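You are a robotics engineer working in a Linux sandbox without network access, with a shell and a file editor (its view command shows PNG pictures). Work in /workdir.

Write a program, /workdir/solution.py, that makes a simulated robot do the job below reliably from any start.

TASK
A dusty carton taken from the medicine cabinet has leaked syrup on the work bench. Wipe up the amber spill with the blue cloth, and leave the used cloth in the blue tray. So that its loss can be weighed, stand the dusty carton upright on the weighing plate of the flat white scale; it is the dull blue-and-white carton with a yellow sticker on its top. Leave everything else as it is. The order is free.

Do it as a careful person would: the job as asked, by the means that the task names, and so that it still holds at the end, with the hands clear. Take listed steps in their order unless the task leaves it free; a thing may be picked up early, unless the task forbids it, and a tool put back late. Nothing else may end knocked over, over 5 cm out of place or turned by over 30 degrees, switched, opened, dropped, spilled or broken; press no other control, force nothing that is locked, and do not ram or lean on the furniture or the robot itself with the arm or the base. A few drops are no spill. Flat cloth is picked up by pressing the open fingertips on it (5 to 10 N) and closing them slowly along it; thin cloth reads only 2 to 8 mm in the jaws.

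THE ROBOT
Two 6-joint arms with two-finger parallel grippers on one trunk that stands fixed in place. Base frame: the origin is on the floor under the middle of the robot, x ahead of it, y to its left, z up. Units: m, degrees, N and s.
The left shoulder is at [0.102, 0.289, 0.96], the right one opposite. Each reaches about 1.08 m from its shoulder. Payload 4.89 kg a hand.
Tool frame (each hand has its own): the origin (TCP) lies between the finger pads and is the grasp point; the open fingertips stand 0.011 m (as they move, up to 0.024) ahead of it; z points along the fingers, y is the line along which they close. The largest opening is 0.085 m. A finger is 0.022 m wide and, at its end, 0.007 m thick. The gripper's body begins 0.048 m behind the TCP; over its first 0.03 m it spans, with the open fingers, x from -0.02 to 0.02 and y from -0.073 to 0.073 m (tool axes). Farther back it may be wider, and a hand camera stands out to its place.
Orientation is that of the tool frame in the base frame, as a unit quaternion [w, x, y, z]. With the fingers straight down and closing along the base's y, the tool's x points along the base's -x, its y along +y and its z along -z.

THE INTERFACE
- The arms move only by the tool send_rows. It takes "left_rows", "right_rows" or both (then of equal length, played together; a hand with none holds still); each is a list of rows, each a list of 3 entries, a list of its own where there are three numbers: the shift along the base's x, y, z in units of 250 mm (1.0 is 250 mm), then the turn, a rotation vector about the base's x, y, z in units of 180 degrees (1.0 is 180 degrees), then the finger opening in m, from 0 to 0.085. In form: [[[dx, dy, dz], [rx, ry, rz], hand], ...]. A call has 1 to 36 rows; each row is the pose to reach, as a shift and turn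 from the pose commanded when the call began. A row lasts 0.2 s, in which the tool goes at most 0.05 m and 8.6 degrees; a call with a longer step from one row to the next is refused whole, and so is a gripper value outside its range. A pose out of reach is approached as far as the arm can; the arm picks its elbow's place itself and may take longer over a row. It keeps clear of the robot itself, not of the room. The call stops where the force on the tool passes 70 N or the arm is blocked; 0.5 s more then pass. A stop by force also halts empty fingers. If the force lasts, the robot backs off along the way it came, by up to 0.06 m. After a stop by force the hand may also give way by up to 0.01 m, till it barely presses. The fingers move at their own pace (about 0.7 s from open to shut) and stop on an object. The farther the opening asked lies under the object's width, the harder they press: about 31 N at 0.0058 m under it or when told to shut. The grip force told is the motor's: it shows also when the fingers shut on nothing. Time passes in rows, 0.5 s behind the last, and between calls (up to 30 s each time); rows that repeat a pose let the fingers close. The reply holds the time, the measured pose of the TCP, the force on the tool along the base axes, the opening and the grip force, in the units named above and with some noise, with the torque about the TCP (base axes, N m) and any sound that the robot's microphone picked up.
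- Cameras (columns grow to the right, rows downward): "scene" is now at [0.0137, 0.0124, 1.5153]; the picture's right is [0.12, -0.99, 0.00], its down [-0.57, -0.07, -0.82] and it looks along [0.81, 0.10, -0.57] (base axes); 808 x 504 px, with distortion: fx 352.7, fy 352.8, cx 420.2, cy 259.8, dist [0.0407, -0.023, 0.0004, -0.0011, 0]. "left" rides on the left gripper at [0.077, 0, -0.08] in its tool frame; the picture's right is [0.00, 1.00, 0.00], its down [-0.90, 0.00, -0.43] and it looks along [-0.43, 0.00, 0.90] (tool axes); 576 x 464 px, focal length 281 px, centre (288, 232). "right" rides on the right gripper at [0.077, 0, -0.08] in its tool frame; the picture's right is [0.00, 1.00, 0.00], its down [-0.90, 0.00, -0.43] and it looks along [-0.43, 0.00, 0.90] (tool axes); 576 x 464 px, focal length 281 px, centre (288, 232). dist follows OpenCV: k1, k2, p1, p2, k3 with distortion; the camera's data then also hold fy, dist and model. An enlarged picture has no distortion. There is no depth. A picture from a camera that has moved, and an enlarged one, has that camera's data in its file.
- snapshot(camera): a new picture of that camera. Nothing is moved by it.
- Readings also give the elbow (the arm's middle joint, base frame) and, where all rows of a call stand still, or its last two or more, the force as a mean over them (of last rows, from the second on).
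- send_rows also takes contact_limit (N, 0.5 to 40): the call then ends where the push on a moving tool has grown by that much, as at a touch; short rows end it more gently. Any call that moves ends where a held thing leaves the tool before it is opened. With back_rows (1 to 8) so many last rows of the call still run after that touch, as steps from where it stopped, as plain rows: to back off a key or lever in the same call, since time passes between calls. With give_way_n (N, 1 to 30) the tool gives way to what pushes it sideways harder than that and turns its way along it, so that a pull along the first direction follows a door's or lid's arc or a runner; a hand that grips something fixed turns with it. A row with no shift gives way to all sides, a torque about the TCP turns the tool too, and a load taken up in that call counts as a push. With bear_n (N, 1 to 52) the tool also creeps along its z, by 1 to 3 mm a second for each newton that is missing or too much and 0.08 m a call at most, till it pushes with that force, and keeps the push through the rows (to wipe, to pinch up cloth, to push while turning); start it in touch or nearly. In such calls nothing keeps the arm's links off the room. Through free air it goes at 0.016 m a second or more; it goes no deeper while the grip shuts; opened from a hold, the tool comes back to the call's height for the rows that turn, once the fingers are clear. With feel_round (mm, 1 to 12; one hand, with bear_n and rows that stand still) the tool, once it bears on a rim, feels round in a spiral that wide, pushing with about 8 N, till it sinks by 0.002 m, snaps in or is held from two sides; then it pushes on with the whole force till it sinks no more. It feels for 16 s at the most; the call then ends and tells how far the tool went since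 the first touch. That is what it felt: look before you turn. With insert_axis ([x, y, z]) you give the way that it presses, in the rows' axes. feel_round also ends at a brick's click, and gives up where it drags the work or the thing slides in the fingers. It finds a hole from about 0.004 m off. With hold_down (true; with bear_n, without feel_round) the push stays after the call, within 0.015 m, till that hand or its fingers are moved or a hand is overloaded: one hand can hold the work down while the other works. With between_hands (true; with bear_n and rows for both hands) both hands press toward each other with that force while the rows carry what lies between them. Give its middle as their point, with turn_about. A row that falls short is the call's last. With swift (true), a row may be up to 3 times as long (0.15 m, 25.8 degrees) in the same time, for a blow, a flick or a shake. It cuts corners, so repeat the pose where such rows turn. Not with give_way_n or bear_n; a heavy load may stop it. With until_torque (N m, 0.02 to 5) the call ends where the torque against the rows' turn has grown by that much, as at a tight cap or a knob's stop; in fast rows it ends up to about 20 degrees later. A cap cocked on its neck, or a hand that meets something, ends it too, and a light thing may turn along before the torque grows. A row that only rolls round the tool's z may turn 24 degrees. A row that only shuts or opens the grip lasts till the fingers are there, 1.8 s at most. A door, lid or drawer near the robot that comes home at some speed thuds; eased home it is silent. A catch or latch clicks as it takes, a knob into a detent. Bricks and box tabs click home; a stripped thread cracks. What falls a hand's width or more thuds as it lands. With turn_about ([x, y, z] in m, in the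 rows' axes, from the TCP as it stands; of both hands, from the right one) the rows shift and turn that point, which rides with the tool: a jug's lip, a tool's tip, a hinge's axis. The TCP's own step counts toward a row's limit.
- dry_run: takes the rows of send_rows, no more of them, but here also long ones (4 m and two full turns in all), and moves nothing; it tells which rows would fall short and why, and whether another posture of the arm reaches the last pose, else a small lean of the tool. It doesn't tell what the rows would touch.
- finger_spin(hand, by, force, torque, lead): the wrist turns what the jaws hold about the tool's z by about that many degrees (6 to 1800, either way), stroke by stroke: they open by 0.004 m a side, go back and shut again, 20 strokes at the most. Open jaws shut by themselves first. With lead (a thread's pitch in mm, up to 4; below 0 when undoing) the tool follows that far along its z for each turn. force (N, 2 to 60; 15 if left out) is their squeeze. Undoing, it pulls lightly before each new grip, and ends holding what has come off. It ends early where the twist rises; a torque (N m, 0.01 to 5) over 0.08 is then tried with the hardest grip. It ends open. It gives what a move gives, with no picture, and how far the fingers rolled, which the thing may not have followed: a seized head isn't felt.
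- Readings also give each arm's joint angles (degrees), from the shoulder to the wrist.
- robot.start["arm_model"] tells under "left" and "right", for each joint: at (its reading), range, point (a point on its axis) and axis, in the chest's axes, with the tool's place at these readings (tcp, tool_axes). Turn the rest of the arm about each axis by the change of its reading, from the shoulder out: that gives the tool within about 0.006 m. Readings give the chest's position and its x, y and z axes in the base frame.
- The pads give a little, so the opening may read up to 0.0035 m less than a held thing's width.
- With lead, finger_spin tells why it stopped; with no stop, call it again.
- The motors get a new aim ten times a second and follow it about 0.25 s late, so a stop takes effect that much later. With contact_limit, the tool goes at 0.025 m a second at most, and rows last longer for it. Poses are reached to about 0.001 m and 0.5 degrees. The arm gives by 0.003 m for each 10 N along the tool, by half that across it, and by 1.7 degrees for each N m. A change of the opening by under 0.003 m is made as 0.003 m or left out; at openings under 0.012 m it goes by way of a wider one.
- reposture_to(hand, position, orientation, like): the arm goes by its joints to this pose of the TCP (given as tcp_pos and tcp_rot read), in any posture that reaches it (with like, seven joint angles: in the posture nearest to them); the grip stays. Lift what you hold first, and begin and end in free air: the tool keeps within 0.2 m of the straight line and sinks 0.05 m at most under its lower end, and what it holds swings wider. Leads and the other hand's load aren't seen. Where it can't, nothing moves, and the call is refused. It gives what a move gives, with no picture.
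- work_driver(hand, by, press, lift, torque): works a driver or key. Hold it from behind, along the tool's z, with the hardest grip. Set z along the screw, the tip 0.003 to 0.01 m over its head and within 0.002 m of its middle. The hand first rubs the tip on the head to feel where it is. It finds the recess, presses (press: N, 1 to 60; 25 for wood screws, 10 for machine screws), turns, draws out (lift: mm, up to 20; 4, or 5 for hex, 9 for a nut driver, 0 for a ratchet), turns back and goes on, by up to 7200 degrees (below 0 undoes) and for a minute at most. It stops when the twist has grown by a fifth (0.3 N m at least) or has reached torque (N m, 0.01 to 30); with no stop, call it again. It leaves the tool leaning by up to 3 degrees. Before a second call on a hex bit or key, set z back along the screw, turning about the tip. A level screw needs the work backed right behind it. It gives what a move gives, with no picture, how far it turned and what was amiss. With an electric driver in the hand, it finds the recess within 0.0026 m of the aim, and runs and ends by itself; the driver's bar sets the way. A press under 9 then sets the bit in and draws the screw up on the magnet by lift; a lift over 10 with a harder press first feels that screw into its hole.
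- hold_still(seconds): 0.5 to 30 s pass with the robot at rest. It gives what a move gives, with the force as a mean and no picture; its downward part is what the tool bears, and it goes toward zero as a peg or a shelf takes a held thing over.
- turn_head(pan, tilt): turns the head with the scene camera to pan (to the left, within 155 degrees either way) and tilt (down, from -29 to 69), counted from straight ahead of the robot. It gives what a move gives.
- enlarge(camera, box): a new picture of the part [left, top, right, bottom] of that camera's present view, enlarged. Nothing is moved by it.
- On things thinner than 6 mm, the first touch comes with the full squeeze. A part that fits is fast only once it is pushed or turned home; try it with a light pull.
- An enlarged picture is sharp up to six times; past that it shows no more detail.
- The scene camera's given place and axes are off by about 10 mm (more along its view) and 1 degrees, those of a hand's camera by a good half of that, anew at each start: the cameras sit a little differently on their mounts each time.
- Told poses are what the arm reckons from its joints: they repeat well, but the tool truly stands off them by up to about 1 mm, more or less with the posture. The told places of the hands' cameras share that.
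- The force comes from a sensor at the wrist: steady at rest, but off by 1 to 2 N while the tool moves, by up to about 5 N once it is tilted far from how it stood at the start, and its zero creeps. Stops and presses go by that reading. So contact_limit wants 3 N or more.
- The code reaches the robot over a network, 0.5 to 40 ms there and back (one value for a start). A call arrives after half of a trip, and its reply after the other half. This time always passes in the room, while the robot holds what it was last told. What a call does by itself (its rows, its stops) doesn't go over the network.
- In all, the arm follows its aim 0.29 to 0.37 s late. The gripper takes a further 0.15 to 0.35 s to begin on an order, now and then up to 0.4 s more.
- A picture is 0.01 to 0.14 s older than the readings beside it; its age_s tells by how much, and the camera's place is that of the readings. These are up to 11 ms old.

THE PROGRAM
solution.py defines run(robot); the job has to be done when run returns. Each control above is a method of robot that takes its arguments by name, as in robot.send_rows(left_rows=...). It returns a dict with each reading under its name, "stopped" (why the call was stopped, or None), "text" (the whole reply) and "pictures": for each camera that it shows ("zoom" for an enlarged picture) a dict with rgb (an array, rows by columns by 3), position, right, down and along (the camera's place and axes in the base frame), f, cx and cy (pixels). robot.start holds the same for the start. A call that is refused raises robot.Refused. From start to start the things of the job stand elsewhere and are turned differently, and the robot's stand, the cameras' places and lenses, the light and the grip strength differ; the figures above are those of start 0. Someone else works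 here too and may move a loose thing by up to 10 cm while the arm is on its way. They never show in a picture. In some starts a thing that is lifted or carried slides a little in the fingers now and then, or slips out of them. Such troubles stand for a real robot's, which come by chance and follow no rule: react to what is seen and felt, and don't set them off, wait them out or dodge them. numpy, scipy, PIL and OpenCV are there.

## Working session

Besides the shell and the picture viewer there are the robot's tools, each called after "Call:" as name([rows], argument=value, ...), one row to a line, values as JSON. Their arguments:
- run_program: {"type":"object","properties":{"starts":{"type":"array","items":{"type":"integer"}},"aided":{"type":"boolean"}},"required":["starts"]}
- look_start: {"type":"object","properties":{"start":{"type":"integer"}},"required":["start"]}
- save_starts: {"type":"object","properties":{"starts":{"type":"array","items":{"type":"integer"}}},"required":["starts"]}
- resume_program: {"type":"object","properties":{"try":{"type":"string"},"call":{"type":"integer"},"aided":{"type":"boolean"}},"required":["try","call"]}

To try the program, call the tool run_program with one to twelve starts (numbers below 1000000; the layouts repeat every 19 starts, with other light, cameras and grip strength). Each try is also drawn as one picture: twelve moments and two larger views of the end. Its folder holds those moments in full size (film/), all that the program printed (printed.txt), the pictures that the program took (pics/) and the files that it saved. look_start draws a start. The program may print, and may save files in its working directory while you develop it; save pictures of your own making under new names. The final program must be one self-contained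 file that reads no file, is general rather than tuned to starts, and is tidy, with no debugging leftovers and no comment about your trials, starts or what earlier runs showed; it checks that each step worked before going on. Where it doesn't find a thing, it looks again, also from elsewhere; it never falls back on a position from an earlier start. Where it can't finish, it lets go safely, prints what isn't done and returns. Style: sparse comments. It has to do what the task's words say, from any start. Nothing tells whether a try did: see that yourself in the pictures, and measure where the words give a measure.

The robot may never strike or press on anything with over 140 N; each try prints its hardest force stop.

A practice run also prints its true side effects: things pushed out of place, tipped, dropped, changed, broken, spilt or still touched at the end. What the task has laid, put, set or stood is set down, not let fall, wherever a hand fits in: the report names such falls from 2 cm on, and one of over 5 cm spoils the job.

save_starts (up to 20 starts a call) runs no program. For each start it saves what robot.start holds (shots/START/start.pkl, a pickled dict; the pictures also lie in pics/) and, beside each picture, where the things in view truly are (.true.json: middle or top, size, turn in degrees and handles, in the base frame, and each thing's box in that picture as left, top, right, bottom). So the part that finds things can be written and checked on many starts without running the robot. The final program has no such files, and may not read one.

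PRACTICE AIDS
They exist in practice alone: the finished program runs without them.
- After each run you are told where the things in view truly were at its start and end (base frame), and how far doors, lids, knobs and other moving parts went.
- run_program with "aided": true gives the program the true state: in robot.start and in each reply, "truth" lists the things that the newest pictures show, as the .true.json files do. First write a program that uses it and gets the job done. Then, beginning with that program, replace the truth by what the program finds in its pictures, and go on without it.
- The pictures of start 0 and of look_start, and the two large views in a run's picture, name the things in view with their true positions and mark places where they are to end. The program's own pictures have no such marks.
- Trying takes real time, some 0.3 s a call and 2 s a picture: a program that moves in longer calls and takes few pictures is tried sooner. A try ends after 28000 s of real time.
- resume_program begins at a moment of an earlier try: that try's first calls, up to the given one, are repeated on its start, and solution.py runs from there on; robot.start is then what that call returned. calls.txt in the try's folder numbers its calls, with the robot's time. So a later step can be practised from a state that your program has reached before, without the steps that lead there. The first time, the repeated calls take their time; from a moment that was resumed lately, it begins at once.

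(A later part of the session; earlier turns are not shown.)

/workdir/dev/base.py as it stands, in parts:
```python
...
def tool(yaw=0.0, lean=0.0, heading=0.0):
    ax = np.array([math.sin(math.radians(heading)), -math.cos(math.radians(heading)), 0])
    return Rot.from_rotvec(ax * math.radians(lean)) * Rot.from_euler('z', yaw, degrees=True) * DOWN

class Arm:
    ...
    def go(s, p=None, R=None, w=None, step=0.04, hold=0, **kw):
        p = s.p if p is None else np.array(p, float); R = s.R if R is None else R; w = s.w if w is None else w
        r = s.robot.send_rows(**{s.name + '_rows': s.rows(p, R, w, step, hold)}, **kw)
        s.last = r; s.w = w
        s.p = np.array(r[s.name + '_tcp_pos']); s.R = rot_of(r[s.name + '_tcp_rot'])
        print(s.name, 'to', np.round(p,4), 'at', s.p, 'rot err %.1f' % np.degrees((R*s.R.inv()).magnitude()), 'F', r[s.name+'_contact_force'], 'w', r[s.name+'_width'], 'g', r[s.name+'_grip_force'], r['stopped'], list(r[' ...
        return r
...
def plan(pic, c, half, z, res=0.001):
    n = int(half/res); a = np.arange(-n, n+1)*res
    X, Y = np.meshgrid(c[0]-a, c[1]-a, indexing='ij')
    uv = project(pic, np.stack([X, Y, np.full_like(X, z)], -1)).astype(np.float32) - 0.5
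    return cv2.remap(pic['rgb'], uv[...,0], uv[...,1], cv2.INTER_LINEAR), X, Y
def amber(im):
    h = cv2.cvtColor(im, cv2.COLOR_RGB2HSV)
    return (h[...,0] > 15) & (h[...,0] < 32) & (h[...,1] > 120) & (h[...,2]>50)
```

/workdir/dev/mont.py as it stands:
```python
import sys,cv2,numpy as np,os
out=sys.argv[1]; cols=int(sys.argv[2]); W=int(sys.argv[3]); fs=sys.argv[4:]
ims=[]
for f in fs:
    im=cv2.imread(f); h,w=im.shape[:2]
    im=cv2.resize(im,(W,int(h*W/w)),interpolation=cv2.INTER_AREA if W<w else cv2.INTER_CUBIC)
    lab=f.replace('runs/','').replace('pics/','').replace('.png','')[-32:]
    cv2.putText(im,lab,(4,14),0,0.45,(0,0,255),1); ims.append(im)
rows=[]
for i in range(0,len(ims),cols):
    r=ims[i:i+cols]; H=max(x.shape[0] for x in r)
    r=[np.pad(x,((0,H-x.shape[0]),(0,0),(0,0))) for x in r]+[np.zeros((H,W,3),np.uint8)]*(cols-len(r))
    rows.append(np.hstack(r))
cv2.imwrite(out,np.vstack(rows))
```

Call:
run_program(starts=[9], aided=true)

```text
start 9: the program ran to its end; ended at 36 s after 30 calls; force stops 0; side effects: bench cloth is still touched; picture: runs/003_start9/film.png
truly, at the start (base frame, m): cleaning cloth middle [1.009, 0.152, 0.81], its own corners [[1.099, 0.102, 0.804], [0.96, 0.07, 0.801], [0.896, 0.189, 0.801], [1.063, 0.244, 0.801]], 51% lying open; blue stock tray middle [0.768, 0.478, 0.825], turned 1.0 degrees; multivitamin carton dated 01/27 middle [0.814, -0.045, 0.855], turned -14.0 degrees; bench scale pan top [0.74, -0.248, 0.818], turned 180.0 degrees; bench scale tare button middle [0.685, -0.144, 0.819], slid to -0.0 (shut 0.0, open 0.002); bench scale middle [0.74, -0.23, 0.809], turned 180.0 degrees; multivitamin carton flap middle [0.94, 0.3, 0.911], turned to -0.0 degrees (shut 0.0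, open 170.0); vitamin C syrup carton flap middle [0.94, 0.39, 0.915], turned to -0.0 degrees (shut 0.0, open 170.0)
truly, at the end (base frame, m): cleaning cloth middle [0.821, 0.248, 0.971], its own corners [[0.886, 0.225, 0.899], [0.768, 0.24, 0.952], [0.767, 0.187, 1.002], [0.819, 0.288, 0.899]], 25% lying open; blue stock tray middle [0.768, 0.478, 0.825], turned 1.0 degrees; multivitamin carton dated 01/27 middle [0.814, -0.045, 0.855], turned -14.0 degrees; bench scale pan top [0.74, -0.248, 0.818], turned 180.0 degrees; multivitamin carton flap middle [0.94, 0.3, 0.911], turned to -0.0 degrees (shut 0.0, open 170.0); opened multivitamin carton middle [0.94, 0.3, 0.855], turned -90.0 degrees; vitamin C syrup carton flap middle [0.94, 0.39, 0.915], turned to -0.0 degrees (shut 0.0, open 170.0); opened vitamin C syrup carton middle [0.94, 0.39, 0.857], turned -94.0 degrees; opened cough syrup carton middle [1.05, 0.3, 0.853], turned -86.0 degrees; cough syrup carton flap middle [1.087, 0.303, 0.926], turned to 125.0 degrees (shut 0.0, open 170.0); lid middle [1.04, 0.4, 0.892], turned -90.0 degrees; cough syrup bottle middle [1.04, 0.4, 0.848], turned -90.0 degrees; dosing cup middle [0.94, 0.49, 0.821], turned -90.0 degrees; left bench drawer middle [0.815, 0.328, 0.678], slid to 0.0 (shut 0.0, open 0.32); expired cough syrup carton middle [0.935, 0.585, 0.853], turned -96.0 degrees; dosing cup middle [1.02, 0.52, 0.821], turned -90.0 degrees
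truly, parts that move: bench scale tare button slides from 0 (shut) to 2 (open) mm: -0 at the start, -0 to -0 on the way, -0 at the end; multivitamin carton flap turns from 0 (shut) to 170 (open) degrees: -0 at the start, -0 to -0 on the way, -0 at the end; vitamin C syrup carton flap turns from 0 (shut) to 170 (open) degrees: -0 at the start, -0 to -0 on the way, -0 at the end; cough syrup carton flap turns from 0 (shut) to 170 (open) degrees: 125 at the start, 125 to 125 on the way, 125 at the end; left bench drawer slides from 0 (shut) to 320 (open) mm: 0 at the start, 0 to 0 on the way, 0 at the end; spray bottle trigger turns from 0 (shut) to 20 (open) degrees: -0 at the start, -0 to -0 on the way, -0 at the end; hand rub pump slides from 0 (shut) to 13 (open) mm: -0 at the start, -0 to -0 on the way, -0 at the end; middle bench drawer slides from 0 (shut) to 320 (open) mm: 0 at the start, 0 to 0 on the way, 0 at the end
own_corners': [[0.9, 0.073, 0.801], [0.772, 0.084, 0.815], [0.77, 0.04, 0.857], [0.85, 0.145, 0.803]], 'lies_open': 0.27}
left to [0.8242 0.1064 0.8   ] at [0.8245 0.1065 0.8347] rot err 0.2 F [-0.3, 0.1, -1.2] w 0.0047 g 38.8 stopped in row 4 (left hand): the force on the tool changed by as much as was asked; the commanded pose now lies on the row's line, as far along as the tool got [] t 27.9
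   cloth {'name': 'cleaning cloth', 'centre': [0.832, 0.094, 0.819], 'corners': [[0.77, 0.039, 0.842], [0.912, 0.056, 0.828], [0.849, 0.145, 0.803], [0.771, 0.136, 0.823]], 'top_z': 0.859, 'own_corners': [[0.9, 0.073, 0.801], [0.772, 0.088, 0.803], [0.77, 0.039, 0.842], [0.849, 0.145, 0.803]], 'lies_open': 0.28}
left to [0.7142 0.1064 0.8347] at [0.7159 0.1063 0.8319] rot err 0.9 F [3.0, -0.2, 7.3] w 0.0047 g 38.2 None [] t 31.0
t: 31.0
left_tcp_pos: [0.7159, 0.1063, 0.8319]
left_tcp_rot: [0.007, 0.003, 1.0, 0.001]
left_contact_force: [3.0, -0.2, 7.3]
left_ft_torque: [-0.01, -0.13, 0.0]
left_width: 0.0047
left_grip_force: 38.2
left_joint angles: [15.0, 41.1, 0.0, 81.0, 122.8, 90.3, 14.7]
left_elbow: [0.328, 0.341, 1.2801]
right_tcp_pos: [0.4997, -0.4999, 1.15]
right_tcp_rot: [0.0, 0.0, 1.0, 0.0]
right_contact_force: [0.3, -0.7, 0.0]
right_ft_torque: [0.08, 0.04, 0.02]
right_width: 0.0851
right_grip_force: 0.1
right_joint angles: [-27.7, -8.8, 0.0, 97.1, 88.2, 90.0, -27.7]
right_elbow: [0.0059, -0.3829, 1.38]
left joints allow a turn about the tool's z of: [190.0, -160.0]
chest position: [-0.0001, 0.0001, 0.9601]
chest axes: [[1.0, 0.0, 0.0001], [0.0, 1.0, 0.0], [-0.0001, 0.0, 1.0]]
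head pan, tilt: [7.9, 40.1]
   cloth {'name': 'cleaning cloth', 'centre': [0.728, 0.094, 0.816], 'corners': [[0.832, 0.046, 0.803], [0.805, 0.106, 0.814], [0.664, 0.135, 0.818], [0.664, 0.038, 0.836]], 'top_z': 0.855, 'own_corners': [[0.832, 0.046, 0.803], [0.687, 0.067, 0.801], [0.664, 0.038, 0.836], [0.746, 0.143, 0.802]], 'lies_open': 0.32}
left to [0.7159 0.1063 1.0019] at [0.7139 0.1062 0.9971] rot err 0.7 F [0.0, -0.1, -1.9] w 0.0047 g 38.9 None [] t 33.6
left to [0.8142 0.2564 1.    ] at [0.814  0.2569 0.9995] rot err 0.0 F [0.6, 0.6, -0.6] w 0.0047 g 38.7 None [] t 35.7
   cloth {'name': 'cleaning cloth', 'centre': [0.821, 0.248, 0.971], 'corners': [[0.766, 0.187, 1.002], [0.902, 0.236, 0.963], [0.865, 0.286, 0.952], [0.757, 0.28, 0.984]], 'top_z': 1.023, 'own_corners': [[0.886, 0.225, 0.899], [0.768, 0.24, 0.952], [0.766, 0.187, 1.002], [0.819, 0.288, 0.899]], 'lies_open': 0.25}
```

```bash
cd /workdir; P=runs/003_start9; grep -E '^(spill|left to|left_tcp_pos|left_width|left_contact)' $P/printed.txt | cut -c1-200; ls $P/pics/*zoom.png; python3 dev/mont.py dev/a.png 3 600 $P/pics/*zoom.png $(ls $P/pics/*left.png | tail -2)
```

```text
left to [0.72 0.13 1.05] at [0.7199 0.1309 1.0506] rot err 0.0 F [-0.1, -0.1, -1.3] w 0.0851 g 0.2 None [] t 6.5
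spill [0.77415062 0.10638945] 4342 0.729 0.815 0.074 0.142
left to [0.969 0.152 0.92 ] at [0.969  0.1523 0.9193] rot err 0.2 F [0.3, 0.5, -2.2] w 0.0851 g 0.1 None [] t 8.9
left to [0.999 0.152 0.86 ] at [0.9993 0.151  0.8609] rot err 0.1 F [-0.4, 0.5, -1.7] w 0.0851 g 0.1 None [] t 10.9
left to [0.999 0.152 0.8  ] at [0.9993 0.1517 0.8159] rot err 0.1 F [-0.3, 0.4, -0.6] w 0.0851 g 0.1 stopped in row 7 (left hand): the force on the tool changed by as much as was asked; the commanded 
left_tcp_pos: [0.9965, 0.1518, 0.8276]
left_contact_force: [1.6, -0.8, 6.6]
left_width: 0.0047
left to [0.9665 0.1518 0.9276] at [0.966  0.1522 0.9215] rot err 0.3 F [0.8, 0.5, -2.8] w 0.0047 g 38.4 None [] t 21.9
left to [0.8742 0.1064 0.97  ] at [0.8737 0.106  0.9703] rot err 0.2 F [-0.3, 0.3, -1.2] w 0.0047 g 39.4 None [] t 23.8
left to [0.8242 0.1064 0.85  ] at [0.8243 0.1066 0.8501] rot err 0.2 F [0.5, -0.3, -0.4] w 0.0047 g 38.6 None [] t 26.1
left to [0.8242 0.1064 0.8   ] at [0.8245 0.1065 0.8347] rot err 0.2 F [-0.3, 0.1, -1.2] w 0.0047 g 38.8 stopped in row 4 (left hand): the force on the tool changed by as much as was asked; the comman
left to [0.7142 0.1064 0.8347] at [0.7159 0.1063 0.8319] rot err 0.9 F [3.0, -0.2, 7.3] w 0.0047 g 38.2 None [] t 31.0
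left_tcp_pos: [0.7159, 0.1063, 0.8319]
left_contact_force: [3.0, -0.2, 7.3]
left_width: 0.0047
left to [0.7159 0.1063 1.0019] at [0.7139 0.1062 0.9971] rot err 0.7 F [0.0, -0.1, -1.9] w 0.0047 g 38.9 None [] t 33.6
left to [0.8142 0.2564 1.    ] at [0.814  0.2569 0.9995] rot err 0.0 F [0.6, 0.6, -0.6] w 0.0047 g 38.7 None [] t 35.7
runs/003_start9/pics/012_zoom.png
runs/003_start9/pics/016_zoom.png
runs/003_start9/pics/020_zoom.png
runs/003_start9/pics/024_zoom.png
runs/003_start9/pics/027_zoom.png
runs/003_start9/pics/030_zoom.png
runs/003_start9/pics/035_zoom.png
```

View /workdir/dev/a.png

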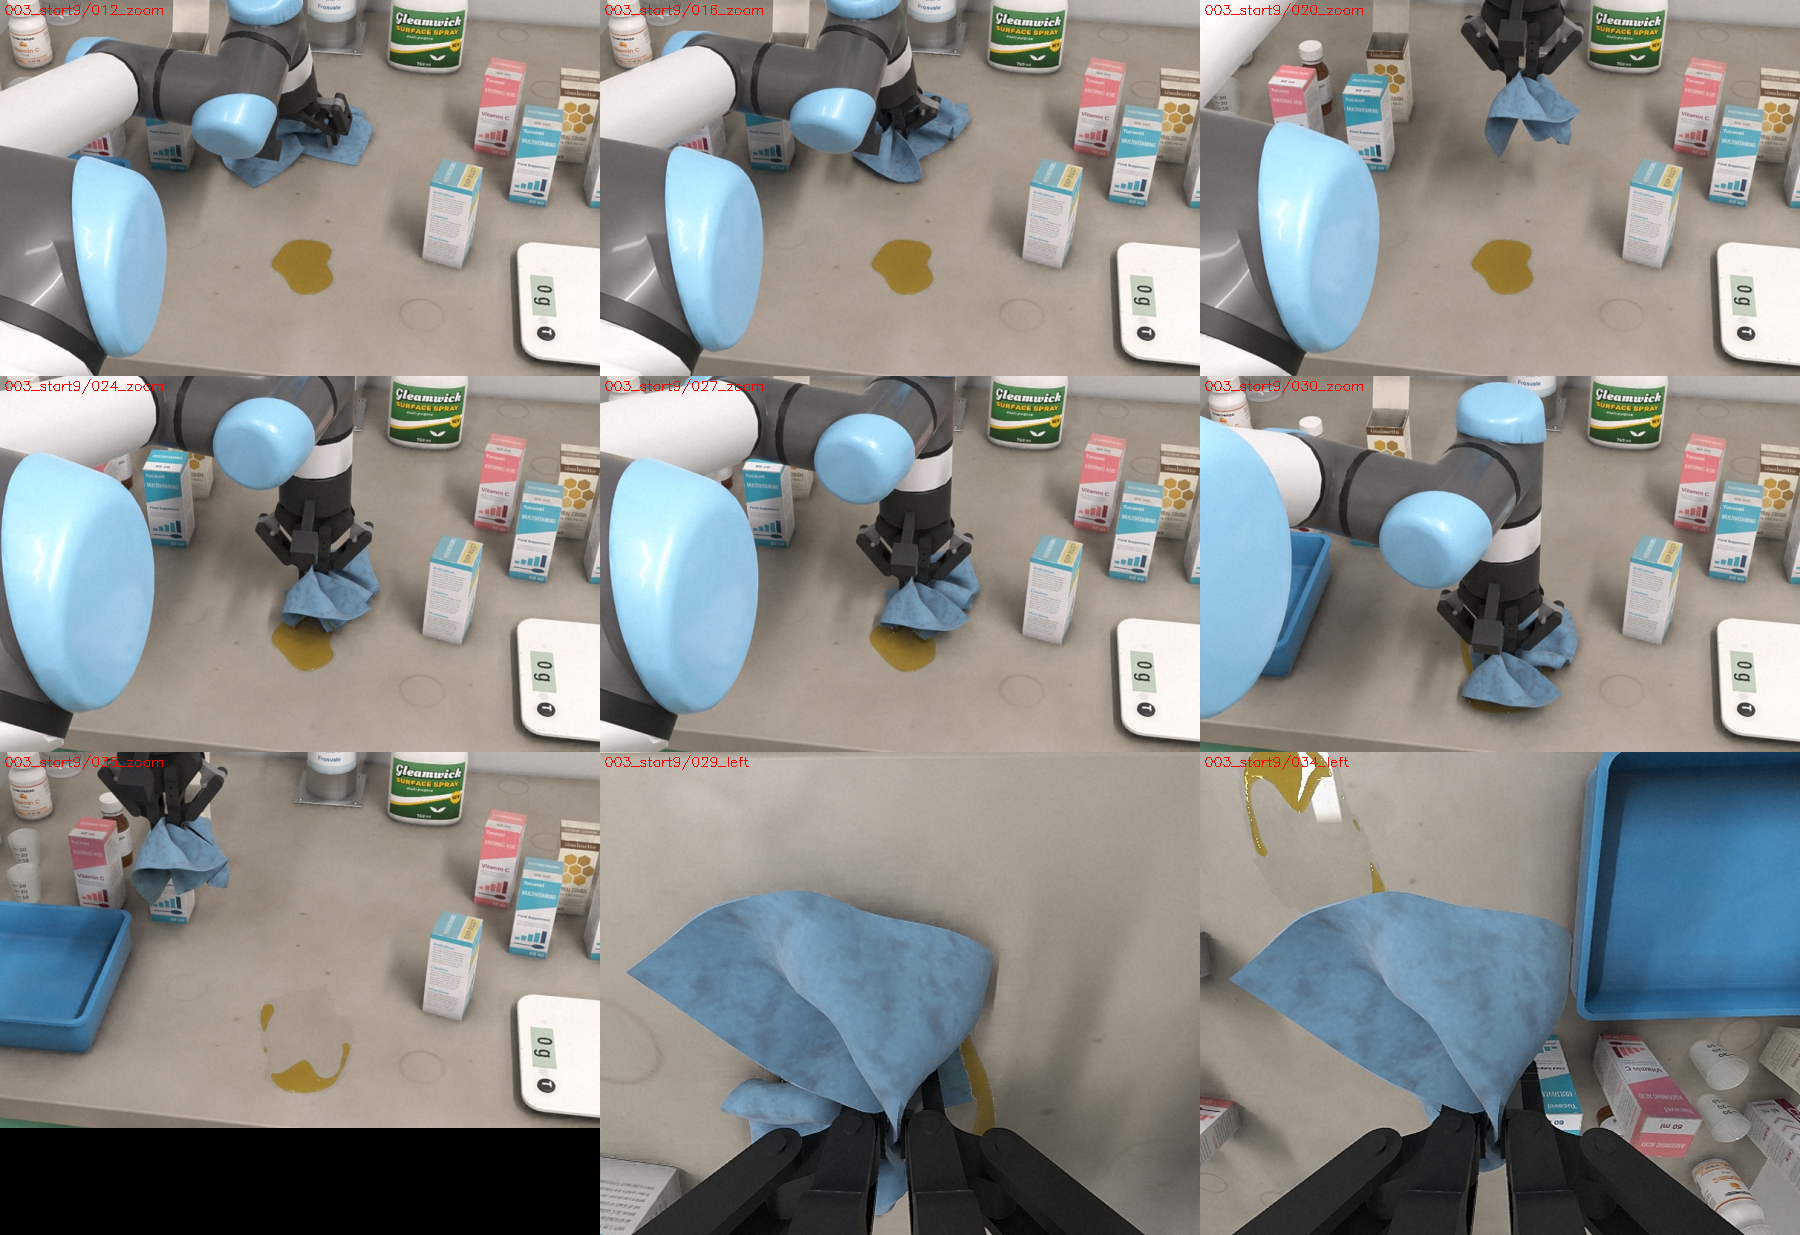

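```bash
cd /workdir; python3 - <<'E'
import cv2,numpy as np
P='runs/003_start9/pics/'
a=cv2.imread(P+'020_zoom.png')[260:500,280:560]; b=cv2.imread(P+'035_zoom.png')[260:500,280:560]
def enh(x):
    l=cv2.cvtColor(cv2.GaussianBlur(x,(0,0),1.2).astype(np.float32)/255,cv2.COLOR_BGR2Lab)
    v=l[...,2]-np.median(l[...,2]); return cv2.applyColorMap(np.clip(v*25+60,0,255).astype(np.uint8),cv2.COLORMAP_VIRIDIS)
o=np.hstack([b,enh(b),enh(a)]); cv2.imwrite('dev/a.png',cv2.resize(o,None,fx=1.8,fy=1.8,interpolation=cv2.INTER_CUBIC))
E
cat runs/003_start9/calls.txt | tr '\n' ';'
```

```text
1 2.5 s send_rows;2 3.7 s turn_head;3 6.5 s send_rows;4 6.5 s snapshot;5 8.9 s send_rows;6 8.9 s snapshot;7 10.9 s send_rows;8 13.7 s send_rows;9 13.8 s snapshot;10 13.8 s enlarge;11 19.9 s send_rows;12 20.0 s snapshot;13 20.0 s enlarge;14 21.9 s send_rows;15 23.8 s send_rows;16 23.8 s snapshot;17 23.9 s enlarge;18 26.1 s send_rows;19 26.1 s snapshot;20 26.2 s enlarge;21 27.9 s send_rows;22 27.9 s snapshot;23 27.9 s enlarge;24 31.0 s send_rows;25 31.1 s snapshot;26 31.1 s enlarge;27 33.6 s send_rows;28 35.7 s send_rows;29 35.7 s snapshot;30 35.8 s enlarge;
```

View /workdir/dev/a.png

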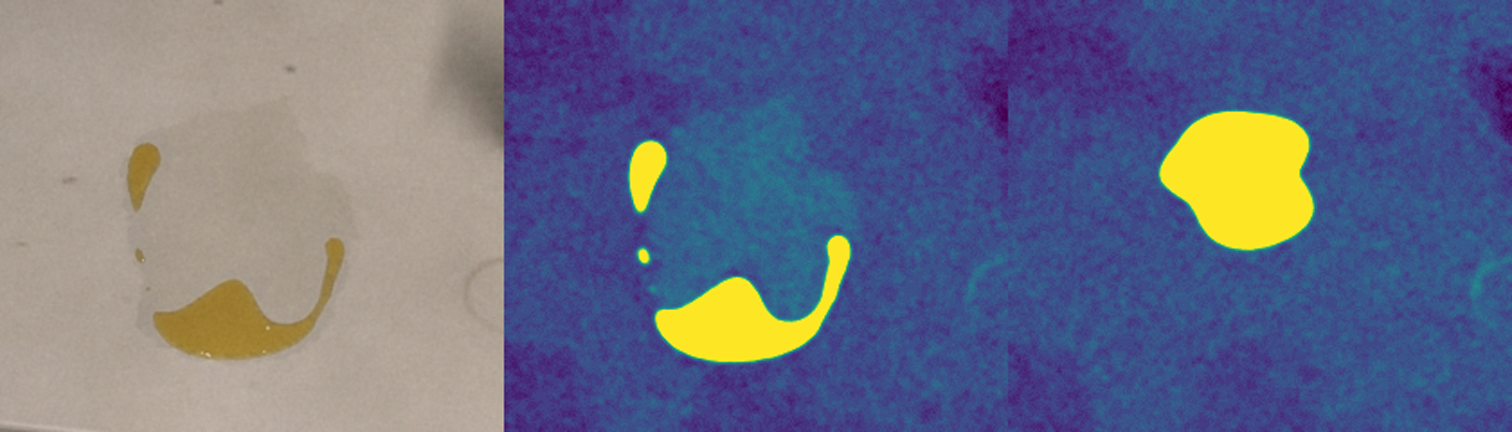

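```bash
cd /workdir; cat > dev/e3.py <<'E'
def run(robot):
    r = robot.hold_still(seconds=0.5); robot.start.update(r)
    L = Arm(robot,'left'); L.w=0
    s = np.array([0.774,0.106])
    def see():
        L.go(L.p+[0,0,0.15], step=0.04); L.go([s[0]+0.04,s[1]+0.17,1.02], step=0.045)
        r = robot.enlarge(camera='scene', box=[360,220,500,330])
        im,X,Y = plan(r['pictures']['zoom'],s,0.13,0.8); m = amber(im)
        print('AMBER', m.sum(), X[m].mean() if m.any() else 0, Y[m].mean() if m.any() else 0)
        cv2.imwrite('plan_%03d.png'%L.last['t'], im[:,:,::-1])
    def down(p):
        L.go([p[0],p[1],0.98], tool(), step=0.045)
        L.go([p[0],p[1],0.85], tool(), step=0.03)
        L.go([p[0],p[1],0.80], tool(), step=0.01, contact_limit=5)
    down(s)
    L.go(hold=20, bear_n=8)
    see()
    down(s)
    rows=[[[0.015*min(1,k/6)*math.cos(k*0.35)/0.25,0.015*min(1,k/6)*math.sin(k*0.35)/0.25,0],[0,0,0],0] for k in range(1,37)]
    r=robot.send_rows(left_rows=rows,bear_n=8); L.p=np.array(r['left_tcp_pos'])
    see()
    down(s)
    rows=[[[0.035*min(1,k/10)*math.cos(k*0.2)/0.25,0.035*min(1,k/10)*math.sin(k*0.2)/0.25,0],[0,0,0],0] for k in range(1,37)]
    r=robot.send_rows(left_rows=rows,bear_n=8); L.p=np.array(r['left_tcp_pos'])
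    see()
E
cat dev/base.py dev/e3.py > solution.py
```

```text
(no output)
```

Call:
resume_program(try="003_start9", call=15)

```text
start 9: the program ran to its end; ended at 72 s after 22 calls; force stops 0; side effects: bench cloth is still touched; picture: runs/004_start9/film.png
truly, at the start (base frame, m): cleaning cloth middle [1.009, 0.152, 0.81], its own corners [[1.099, 0.102, 0.804], [0.96, 0.07, 0.801], [0.896, 0.189, 0.801], [1.063, 0.244, 0.801]], 51% lying open; blue stock tray middle [0.768, 0.478, 0.825], turned 1.0 degrees; multivitamin carton dated 01/27 middle [0.814, -0.045, 0.855], turned -14.0 degrees; bench scale pan top [0.74, -0.248, 0.818], turned 180.0 degrees; bench scale tare button middle [0.685, -0.144, 0.819], slid to -0.0 (shut 0.0, open 0.002); bench scale middle [0.74, -0.23, 0.809], turned 180.0 degrees; multivitamin carton flap middle [0.94, 0.3, 0.911], turned to -0.0 degrees (shut 0.0, open 170.0); vitamin C syrup carton flap middle [0.94, 0.39, 0.915], turned to -0.0 degrees (shut 0.0, open 170.0)
truly, at the end (base frame, m): cleaning cloth middle [0.823, 0.267, 0.988], its own corners [[0.881, 0.257, 0.92], [0.771, 0.254, 0.973], [0.817, 0.228, 0.979], [0.81, 0.29, 0.915]], 18% lying open; blue stock tray middle [0.768, 0.478, 0.825], turned 1.0 degrees; multivitamin carton dated 01/27 middle [0.814, -0.045, 0.855], turned -14.0 degrees; bench scale pan top [0.74, -0.248, 0.818], turned 180.0 degrees; multivitamin carton flap middle [0.94, 0.3, 0.911], turned to -0.0 degrees (shut 0.0, open 170.0); vitamin C syrup carton flap middle [0.94, 0.39, 0.915], turned to -0.0 degrees (shut 0.0, open 170.0); opened multivitamin carton middle [0.94, 0.3, 0.855], turned -90.0 degrees; opened vitamin C syrup carton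 middle [0.94, 0.39, 0.857], turned -94.0 degrees; lid middle [1.04, 0.4, 0.892], turned -90.0 degrees; cough syrup carton flap middle [1.087, 0.303, 0.926], turned to 125.0 degrees (shut 0.0, open 170.0); opened cough syrup carton middle [1.05, 0.3, 0.853], turned -86.0 degrees; cough syrup bottle middle [1.04, 0.4, 0.848], turned -90.0 degrees; dosing cup middle [0.94, 0.49, 0.821], turned -90.0 degrees; left bench drawer middle [0.815, 0.328, 0.678], slid to 0.0 (shut 0.0, open 0.32); expired cough syrup carton middle [0.935, 0.585, 0.853], turned -96.0 degrees; dosing cup middle [1.02, 0.52, 0.821], turned -90.0 degrees
truly, parts that move: bench scale tare button slides from 0 (shut) to 2 (open) mm: -0 at the start, -0 to -0 on the way, -0 at the end; multivitamin carton flap turns from 0 (shut) to 170 (open) degrees: -0 at the start, -0 to -0 on the way, -0 at the end; vitamin C syrup carton flap turns from 0 (shut) to 170 (open) degrees: -0 at the start, -0 to -0 on the way, -0 at the end; cough syrup carton flap turns from 0 (shut) to 170 (open) degrees: 125 at the start, 125 to 125 on the way, 125 at the end; left bench drawer slides from 0 (shut) to 320 (open) mm: 0 at the start, 0 to 0 on the way, 0 at the end; spray bottle trigger turns from 0 (shut) to 20 (open) degrees: -0 at the start, -0 to -0 on the way, -0 at the end; hand rub pump slides from 0 (shut) to 13 (open) mm: -0 at the start, -0 to -0 on the way, -0 at the end; middle bench drawer slides from 0 (shut) to 320 (open) mm: 0 at the start, 0 to 0 on the way, 0 at the end
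left to [0.774 0.106 0.98 ] at [0.774  0.1064 0.9793] rot err 0.2 F [1.0, -0.3, -1.1] w 0.0047 g 38.0 None [] t 26.1
left to [0.774 0.106 0.85 ] at [0.7746 0.106  0.8505] rot err 0.2 F [-0.2, 0.1, -1.3] w 0.0047 g 38.4 None [] t 27.8
left to [0.774 0.106 0.8  ] at [0.7739 0.1059 0.8359] rot err 0.2 F [0.1, 0.2, -0.2] w 0.0047 g 38.4 stopped in row 3 (left hand): the force on the tool changed by as much as was asked; the commanded pose now lies on the row's line, as far along as the tool got [] t 29.4
left to [0.7739 0.1059 0.8359] at [0.7743 0.1054 0.8329] rot err 0.7 F [-2.1, 0.4, 8.5] w 0.0047 g 38.9 None [] t 34.2
left to [0.7743 0.1054 0.9829] at [0.774  0.1055 0.9785] rot err 0.4 F [1.0, 0.9, -1.3] w 0.0047 g 39.0 None [] t 35.7
left to [0.814 0.276 1.02 ] at [0.8137 0.2764 1.0205] rot err 0.1 F [0.8, -0.3, -0.6] w 0.0047 g 38.9 None [] t 37.2
AMBER 1289 0.7381140418929404 0.11039410395655547
left to [0.774 0.106 0.98 ] at [0.7742 0.1058 0.9802] rot err 0.5 F [0.1, 0.1, -1.2] w 0.0047 g 38.6 None [] t 38.8
left to [0.774 0.106 0.85 ] at [0.7739 0.1056 0.85  ] rot err 0.4 F [-0.4, -0.4, -0.1] w 0.0047 g 37.8 None [] t 40.5
left to [0.774 0.106 0.8  ] at [0.7738 0.1054 0.8339] rot err 0.4 F [0.1, 0.1, 1.0] w 0.0047 g 39.0 stopped in row 4 (left hand): the force on the tool changed by as much as was asked; the commanded pose now lies on the row's line, as far along as the tool got [] t 42.2
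left to [0.789  0.1045 0.9813] at [0.7888 0.1065 0.9763] rot err 0.3 F [0.1, 0.4, -1.5] w 0.0047 g 38.7 None [] t 51.6
left to [0.814 0.276 1.02 ] at [0.8141 0.275  1.0204] rot err 0.0 F [-0.5, -0.2, -1.2] w 0.0047 g 38.3 None [] t 53.9
AMBER 879 0.7248816837315132 0.11791240045506254
left to [0.774 0.106 0.98 ] at [0.7739 0.1075 0.98  ] rot err 0.1 F [1.2, 0.2, -1.5] w 0.0047 g 38.0 None [] t 56.4
left to [0.774 0.106 0.85 ] at [0.7739 0.1062 0.8495] rot err 0.4 F [0.5, 0.2, -0.2] w 0.0047 g 38.0 None [] t 58.0
left to [0.774 0.106 0.8  ] at [0.774  0.1062 0.8331] rot err 0.4 F [-0.3, 0.3, 1.9] w 0.0047 g 38.3 stopped in row 3 (left hand): the force on the tool changed by as much as was asked; the commanded pose now lies on the row's line, as far along as the tool got [] t 59.8
left to [0.797  0.1326 0.982 ] at [0.7955 0.1329 0.9773] rot err 0.2 F [0.4, -0.1, -1.1] w 0.0047 g 38.9 None [] t 70.0
left to [0.814 0.276 1.02 ] at [0.8136 0.2764 1.0199] rot err 0.0 F [-0.4, 0.1, -1.3] w 0.0047 g 38.8 None [] t 71.5
AMBER 542 0.7197361623616236 0.11695571955719555
```

```bash
cd /workdir; P=runs/004_start9; ls $P $P/pics; python3 dev/mont.py dev/a.png 3 520 $(ls $P/pics/*zoom.png | tail -3)
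```

```text
runs/004_start9:
calls.txt
film
film.png
pics
plan_037.png
plan_053.png
plan_071.png
printed.txt
solution.py

runs/004_start9/pics:
029_zoom.json
029_zoom.png
038_zoom.json
038_zoom.png
047_zoom.json
047_zoom.png
```

View /workdir/dev/a.png

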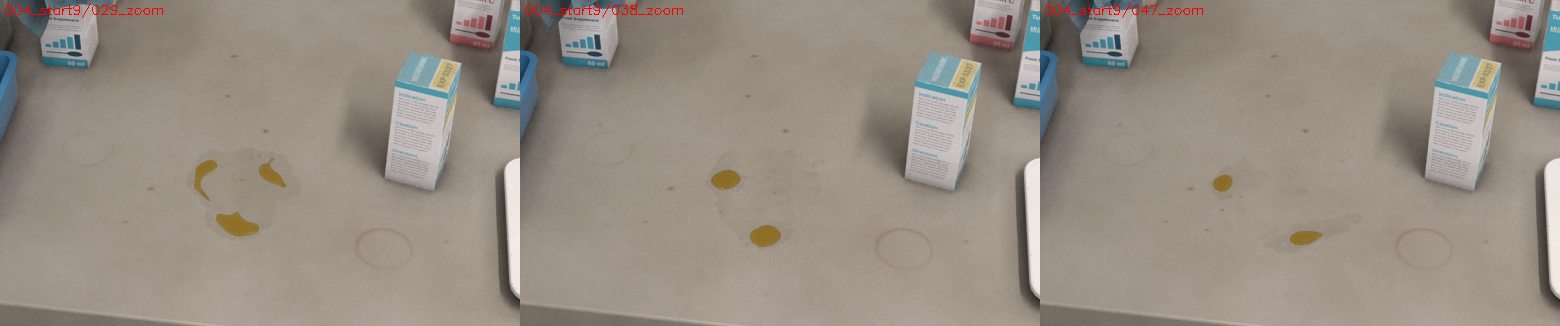

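```bash
cd /workdir; cat > dev/core.py <<'E'
import math

import cv2
import numpy as np
from scipy import ndimage, optimize
from scipy.spatial.transform import Rotation

BENCH_Z = 0.80
OPEN = 0.085
UP = np.array([0.0, 0.0, 1.0])
FINGERS_DOWN = Rotation.from_quat([0, 1, 0, 0])


def heading(angle):
    return np.array([math.cos(math.radians(angle)), math.sin(math.radians(angle)), 0.0])


def bearing(vector):
    return math.degrees(math.atan2(vector[1], vector[0]))


def at_height(point, z):
    return np.array([point[0], point[1], z])


def tool(yaw=0.0, lean=0.0):
    """Fingers down, camera looking toward `yaw`, then fingertips swung that way by `lean`."""
    return Rotation.from_euler("ZY", [yaw, -lean], degrees=True) * FINGERS_DOWN


class Arm:
    def __init__(self, robot, name, state):
        self.robot, self.name, self.state = robot, name, state
        self.opening = OPEN
        model = robot.start["arm_model"][name]
        chest = np.array(robot.start["chest axes"]).T
        origin = np.array(robot.start["chest position"])
        self.axes = np.array(model["axis"]) @ chest.T
        self.points = np.array(model["point"]) @ chest.T + origin
        self.zero = np.array(model["at"])
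        self.limits = np.array(model["range"])
        self.home = (chest @ model["tcp"] + origin, Rotation.from_matrix(chest @ np.array(model["tool_axes"]).T))
        self.base = self.points[0]

    def read(self, key):
        return np.array(self.state[f"{self.name}_{key}"], float)

    @property
    def pos(self):
        return self.read("tcp_pos")

    @property
    def rot(self):
        return Rotation.from_quat(np.roll(self.read("tcp_rot"), -1))

    @property
    def width(self):
        return float(self.read("width"))

    def forward(self, joints):
        turns = Rotation.from_rotvec(self.axes * np.radians(joints - self.zero)[:, None]).as_matrix()
        matrix, shift, axes, points = np.eye(3), np.zeros(3), [], []
        for turn, axis, point in zip(turns, self.axes, self.points):
            axes.append(matrix @ axis)
            points.append(matrix @ point + shift)
            shift = shift + matrix @ (point - turn @ point)
            matrix = matrix @ turn
        return matrix @ self.home[0] + shift, Rotation.from_matrix(matrix) * self.home[1], np.array(axes), np.array(points)

    def solve(self, pos, rot, joints=None):
        """Joint angles for the pose with a margin to every limit, or None."""
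        joints = self.read("joint angles") if joints is None else joints.copy()
        for _ in range(40):
            p, r, axes, points = self.forward(joints)
            error = np.r_[pos - p, 0.3 * (rot * r.inv()).as_rotvec()]
            if np.linalg.norm(error) < 5e-4:
                margin = np.minimum(joints - self.limits[:, 0], self.limits[:, 1] - joints)
                good = np.delete(margin, 2).min() > 6 and joints[3] > 20 and 25 < joints[5] < 155
                return joints if good else None
            jacobian = np.vstack([np.cross(axes, p - points).T, 0.3 * axes.T])
            step = np.degrees(jacobian.T @ np.linalg.solve(jacobian @ jacobian.T + 1e-5 * np.eye(6), error))
            joints += step * min(1.0, 20 / np.abs(step).max())
            joints[3] = max(joints[3], 10)
        return None

    def send(self, rows, **options):
        reply = self.robot.send_rows(**{f"{self.name}_rows": rows}, **options)
        self.state.update(reply)
        LOG(self, reply)
        return reply["stopped"]

    def move(self, pos=None, rot=None, opening=None, step=0.04, turn=8.0, **options):
        """Straight line to the pose; returns why it was stopped, or None."""
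        pos = self.pos if pos is None else np.asarray(pos, float)
        rot = self.rot if rot is None else rot
        self.opening = self.opening if opening is None else opening
        while True:
            shift, spin = pos - self.pos, (rot * self.rot.inv()).as_rotvec()
            count = max(1, math.ceil(np.linalg.norm(shift) / step), math.ceil(math.degrees(np.linalg.norm(spin)) / turn))
            rows = [[(shift * k / count / 0.25).tolist(), (spin * k / count / math.pi).tolist(), self.opening]
                    for k in range(1, min(count, 36) + 1)]
            stopped = self.send(rows, **options)
            if stopped or count <= 36:
                return stopped

    def grip(self, opening):
        self.opening = opening
        return self.send([[[0, 0, 0], [0, 0, 0], opening]])


def LOG(arm, r):
    n = arm.name
    print('  %6.1f'%r['t'], n, r[n+'_tcp_pos'], 'F', r[n+'_contact_force'], 'w', r[n+'_width'], 'g', r[n+'_grip_force'], 'el %.0f'%r[n+'_joint angles'][3], (r['stopped'] or '')[:110], [l for l in r['text'].split('\n') if 'sound' in l or 'hear' in l or 'short' in l] or '')
E
cat > dev/e4.py <<'E'
def tr(r, name):
    for t in r['truth']:
        if t['name'].startswith(name): return t
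CN='multivitamin carton dated'
def run(robot):
    import time
    st = dict(robot.start)
    L, R = Arm(robot,'left',st), Arm(robot,'right',st)
    known={}
    def note(r):
        for n in (CN,'cleaning cloth','blue stock tray','bench scale pan'):
            t=tr(r,n)
            if t:
                key=(t.get('centre',t.get('top')),t.get('yaw'),t.get('tilt'))
                if n in known and known[n][1]!=key: print('TRUTH',n,key)
                known[n]=(t,key)
        return r
    def snap(c, tag):
        r=note(robot.snapshot(camera=c)); keep(r['pictures'][c],tag,r)
    def zoom(c, box, tag):
        r=note(robot.enlarge(camera=c, box=[int(b) for b in box])); keep(r['pictures']['zoom'],tag,r)
    def keep(p,tag,r):
        import pickle
        pickle.dump((p,{n:v[0] for n,v in known.items()},{k:v for k,v in st.items() if k not in('pictures','truth')}),open(tag+'.pkl','wb'))
    note(robot.start)
    L.move([0.45,0.58,1.15], tool())
    R.move([0.45,-0.55,1.15], tool())
    robot.turn_head(pan=8, tilt=42)
    snap('scene','s_full')
    zoom('scene',[230,130,630,380],'s_zoom')
    c = np.array(known[CN][0]['centre']); yaw=known[CN][0]['yaw']
    pan = np.array(known['bench scale pan'][0]['top'])
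    best=None
    for lean in (0,10,20,30,40):
        for arm in (R,L):
            rad=bearing(c-arm.base)
            y=rad+(yaw-rad+45)%90-45
            if -0.04>c[1]-pan[1]-0.17 and c[0]>pan[0]+0.08: y=(yaw+45)%90-45
            g=at_height(c,0.885)
            py=bearing(pan-arm.base)
            if all(arm.solve(p,tool(yy,lean)) is not None for p,yy in ((g,y),(g+0.07*UP,y),(at_height(pan,0.97),py))) and best is None: best=(arm,y,lean,py)
    arm,y,lean,py=best; print('plan',arm.name,y,lean,py)
    T=tool(y,lean); z=T.apply([0,0,1])
    arm.move(g+0.06*UP-0.12*z,T); snap(arm.name,'c_high')
    for k in range(3):
        c = np.array(known[CN][0]['centre']); yaw=known[CN][0]['yaw']; y=y+(yaw-y+45)%90-45; T=tool(y,lean); g=at_height(c,0.885)
        arm.move(g+0.075*UP,T); snap(arm.name,'c_low%d'%k)
        if np.linalg.norm(np.array(known[CN][0]['centre'])-c)<0.004: break
    arm.move(g,T,step=0.02); snap(arm.name,'c_around')
    arm.grip(0.036)
    arm.move(g+0.035*UP,step=0.01); snap(arm.name,'c_held')
    s=arm.move(at_height([pan[0],min(c[1],pan[1]+0.2)],0.92),tool(py,lean),step=0.02)
    if not s: s=arm.move(at_height(pan,0.92),tool(py,lean),step=0.02)
    snap(arm.name,'c_held2')
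    if not s: arm.move(at_height(pan,0.88),step=0.004,contact_limit=4)
    arm.grip(OPEN)
    arm.move(arm.pos+0.09*UP,step=0.02); snap(arm.name,'c_placed')
    arm.move([0.45,-0.55,1.15] if arm is R else [0.45,0.58,1.15], tool())
    zoom('scene',[230,130,630,380],'s_zoom2')
    t=np.array(known['blue stock tray'][0]['centre'])
    L.move([t[0]-0.05,t[1],1.12],tool()); snap('left','tray')
    c=np.array(known['cleaning cloth'][0]['centre'])
    L.move([0.74,c[1]-0.04,1.03],tool()); snap('left','spill')
    y=bearing(c-L.base)+7
    L.move(at_height(c,0.96)-0.14*heading(y),tool(y,20)); snap('left','cloth')
    L.move(at_height(c,0.88)-0.07*heading(y),tool(y,30)); snap('left','cloth2')
    L.move([0.7,0.3,1.1],tool())
    zoom('scene',[230,130,630,380],'s_zoom3')
E
cat dev/core.py dev/e4.py > solution.py; python3 - <<'E'
import pickle,types,time
exec(open('/workdir/dev/core.py').read())
d=pickle.load(open('/workdir/shots/0/start.pkl','rb'))
rb=types.SimpleNamespace(start=d)
L=Arm(rb,'left',d)
print(tool(0,30).apply([0,0,1]), tool(20,0).apply([1,0,0]))
t=time.time()
print(L.solve(np.array([0.9499, 0.1608, 0.9306]),tool(0,30)), time.time()-t)
for c in ([1.009,0.152],[1.009,0.102],[1.059,0.152],[1.059,0.102],[1.03,0.102],[1.0,0.102]):
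  y=bearing(at_height(c,0)-L.base)+7
  print(c,[l for l in range(0,60,5) if L.solve(at_height(c,0.82),tool(y,l)) is not None])
E
```

```text
[ 0.5        0.        -0.8660254] [-0.93969262 -0.34202014  0.        ]
[  9.10389475  53.37317908   0.          54.86130078 137.91561904
  94.54346125   7.92950335] 0.001920461654663086
[1.009, 0.152] [20, 25, 30, 35, 40, 45, 50, 55]
[1.009, 0.102] [25, 30, 35, 40, 45, 50, 55]
[1.059, 0.152] [40, 45, 50, 55]
[1.059, 0.102] [45, 50, 55]
[1.03, 0.102] [30, 35, 40, 45, 50, 55]
[1.0, 0.102] [25, 30, 35, 40, 45, 50, 55]
```

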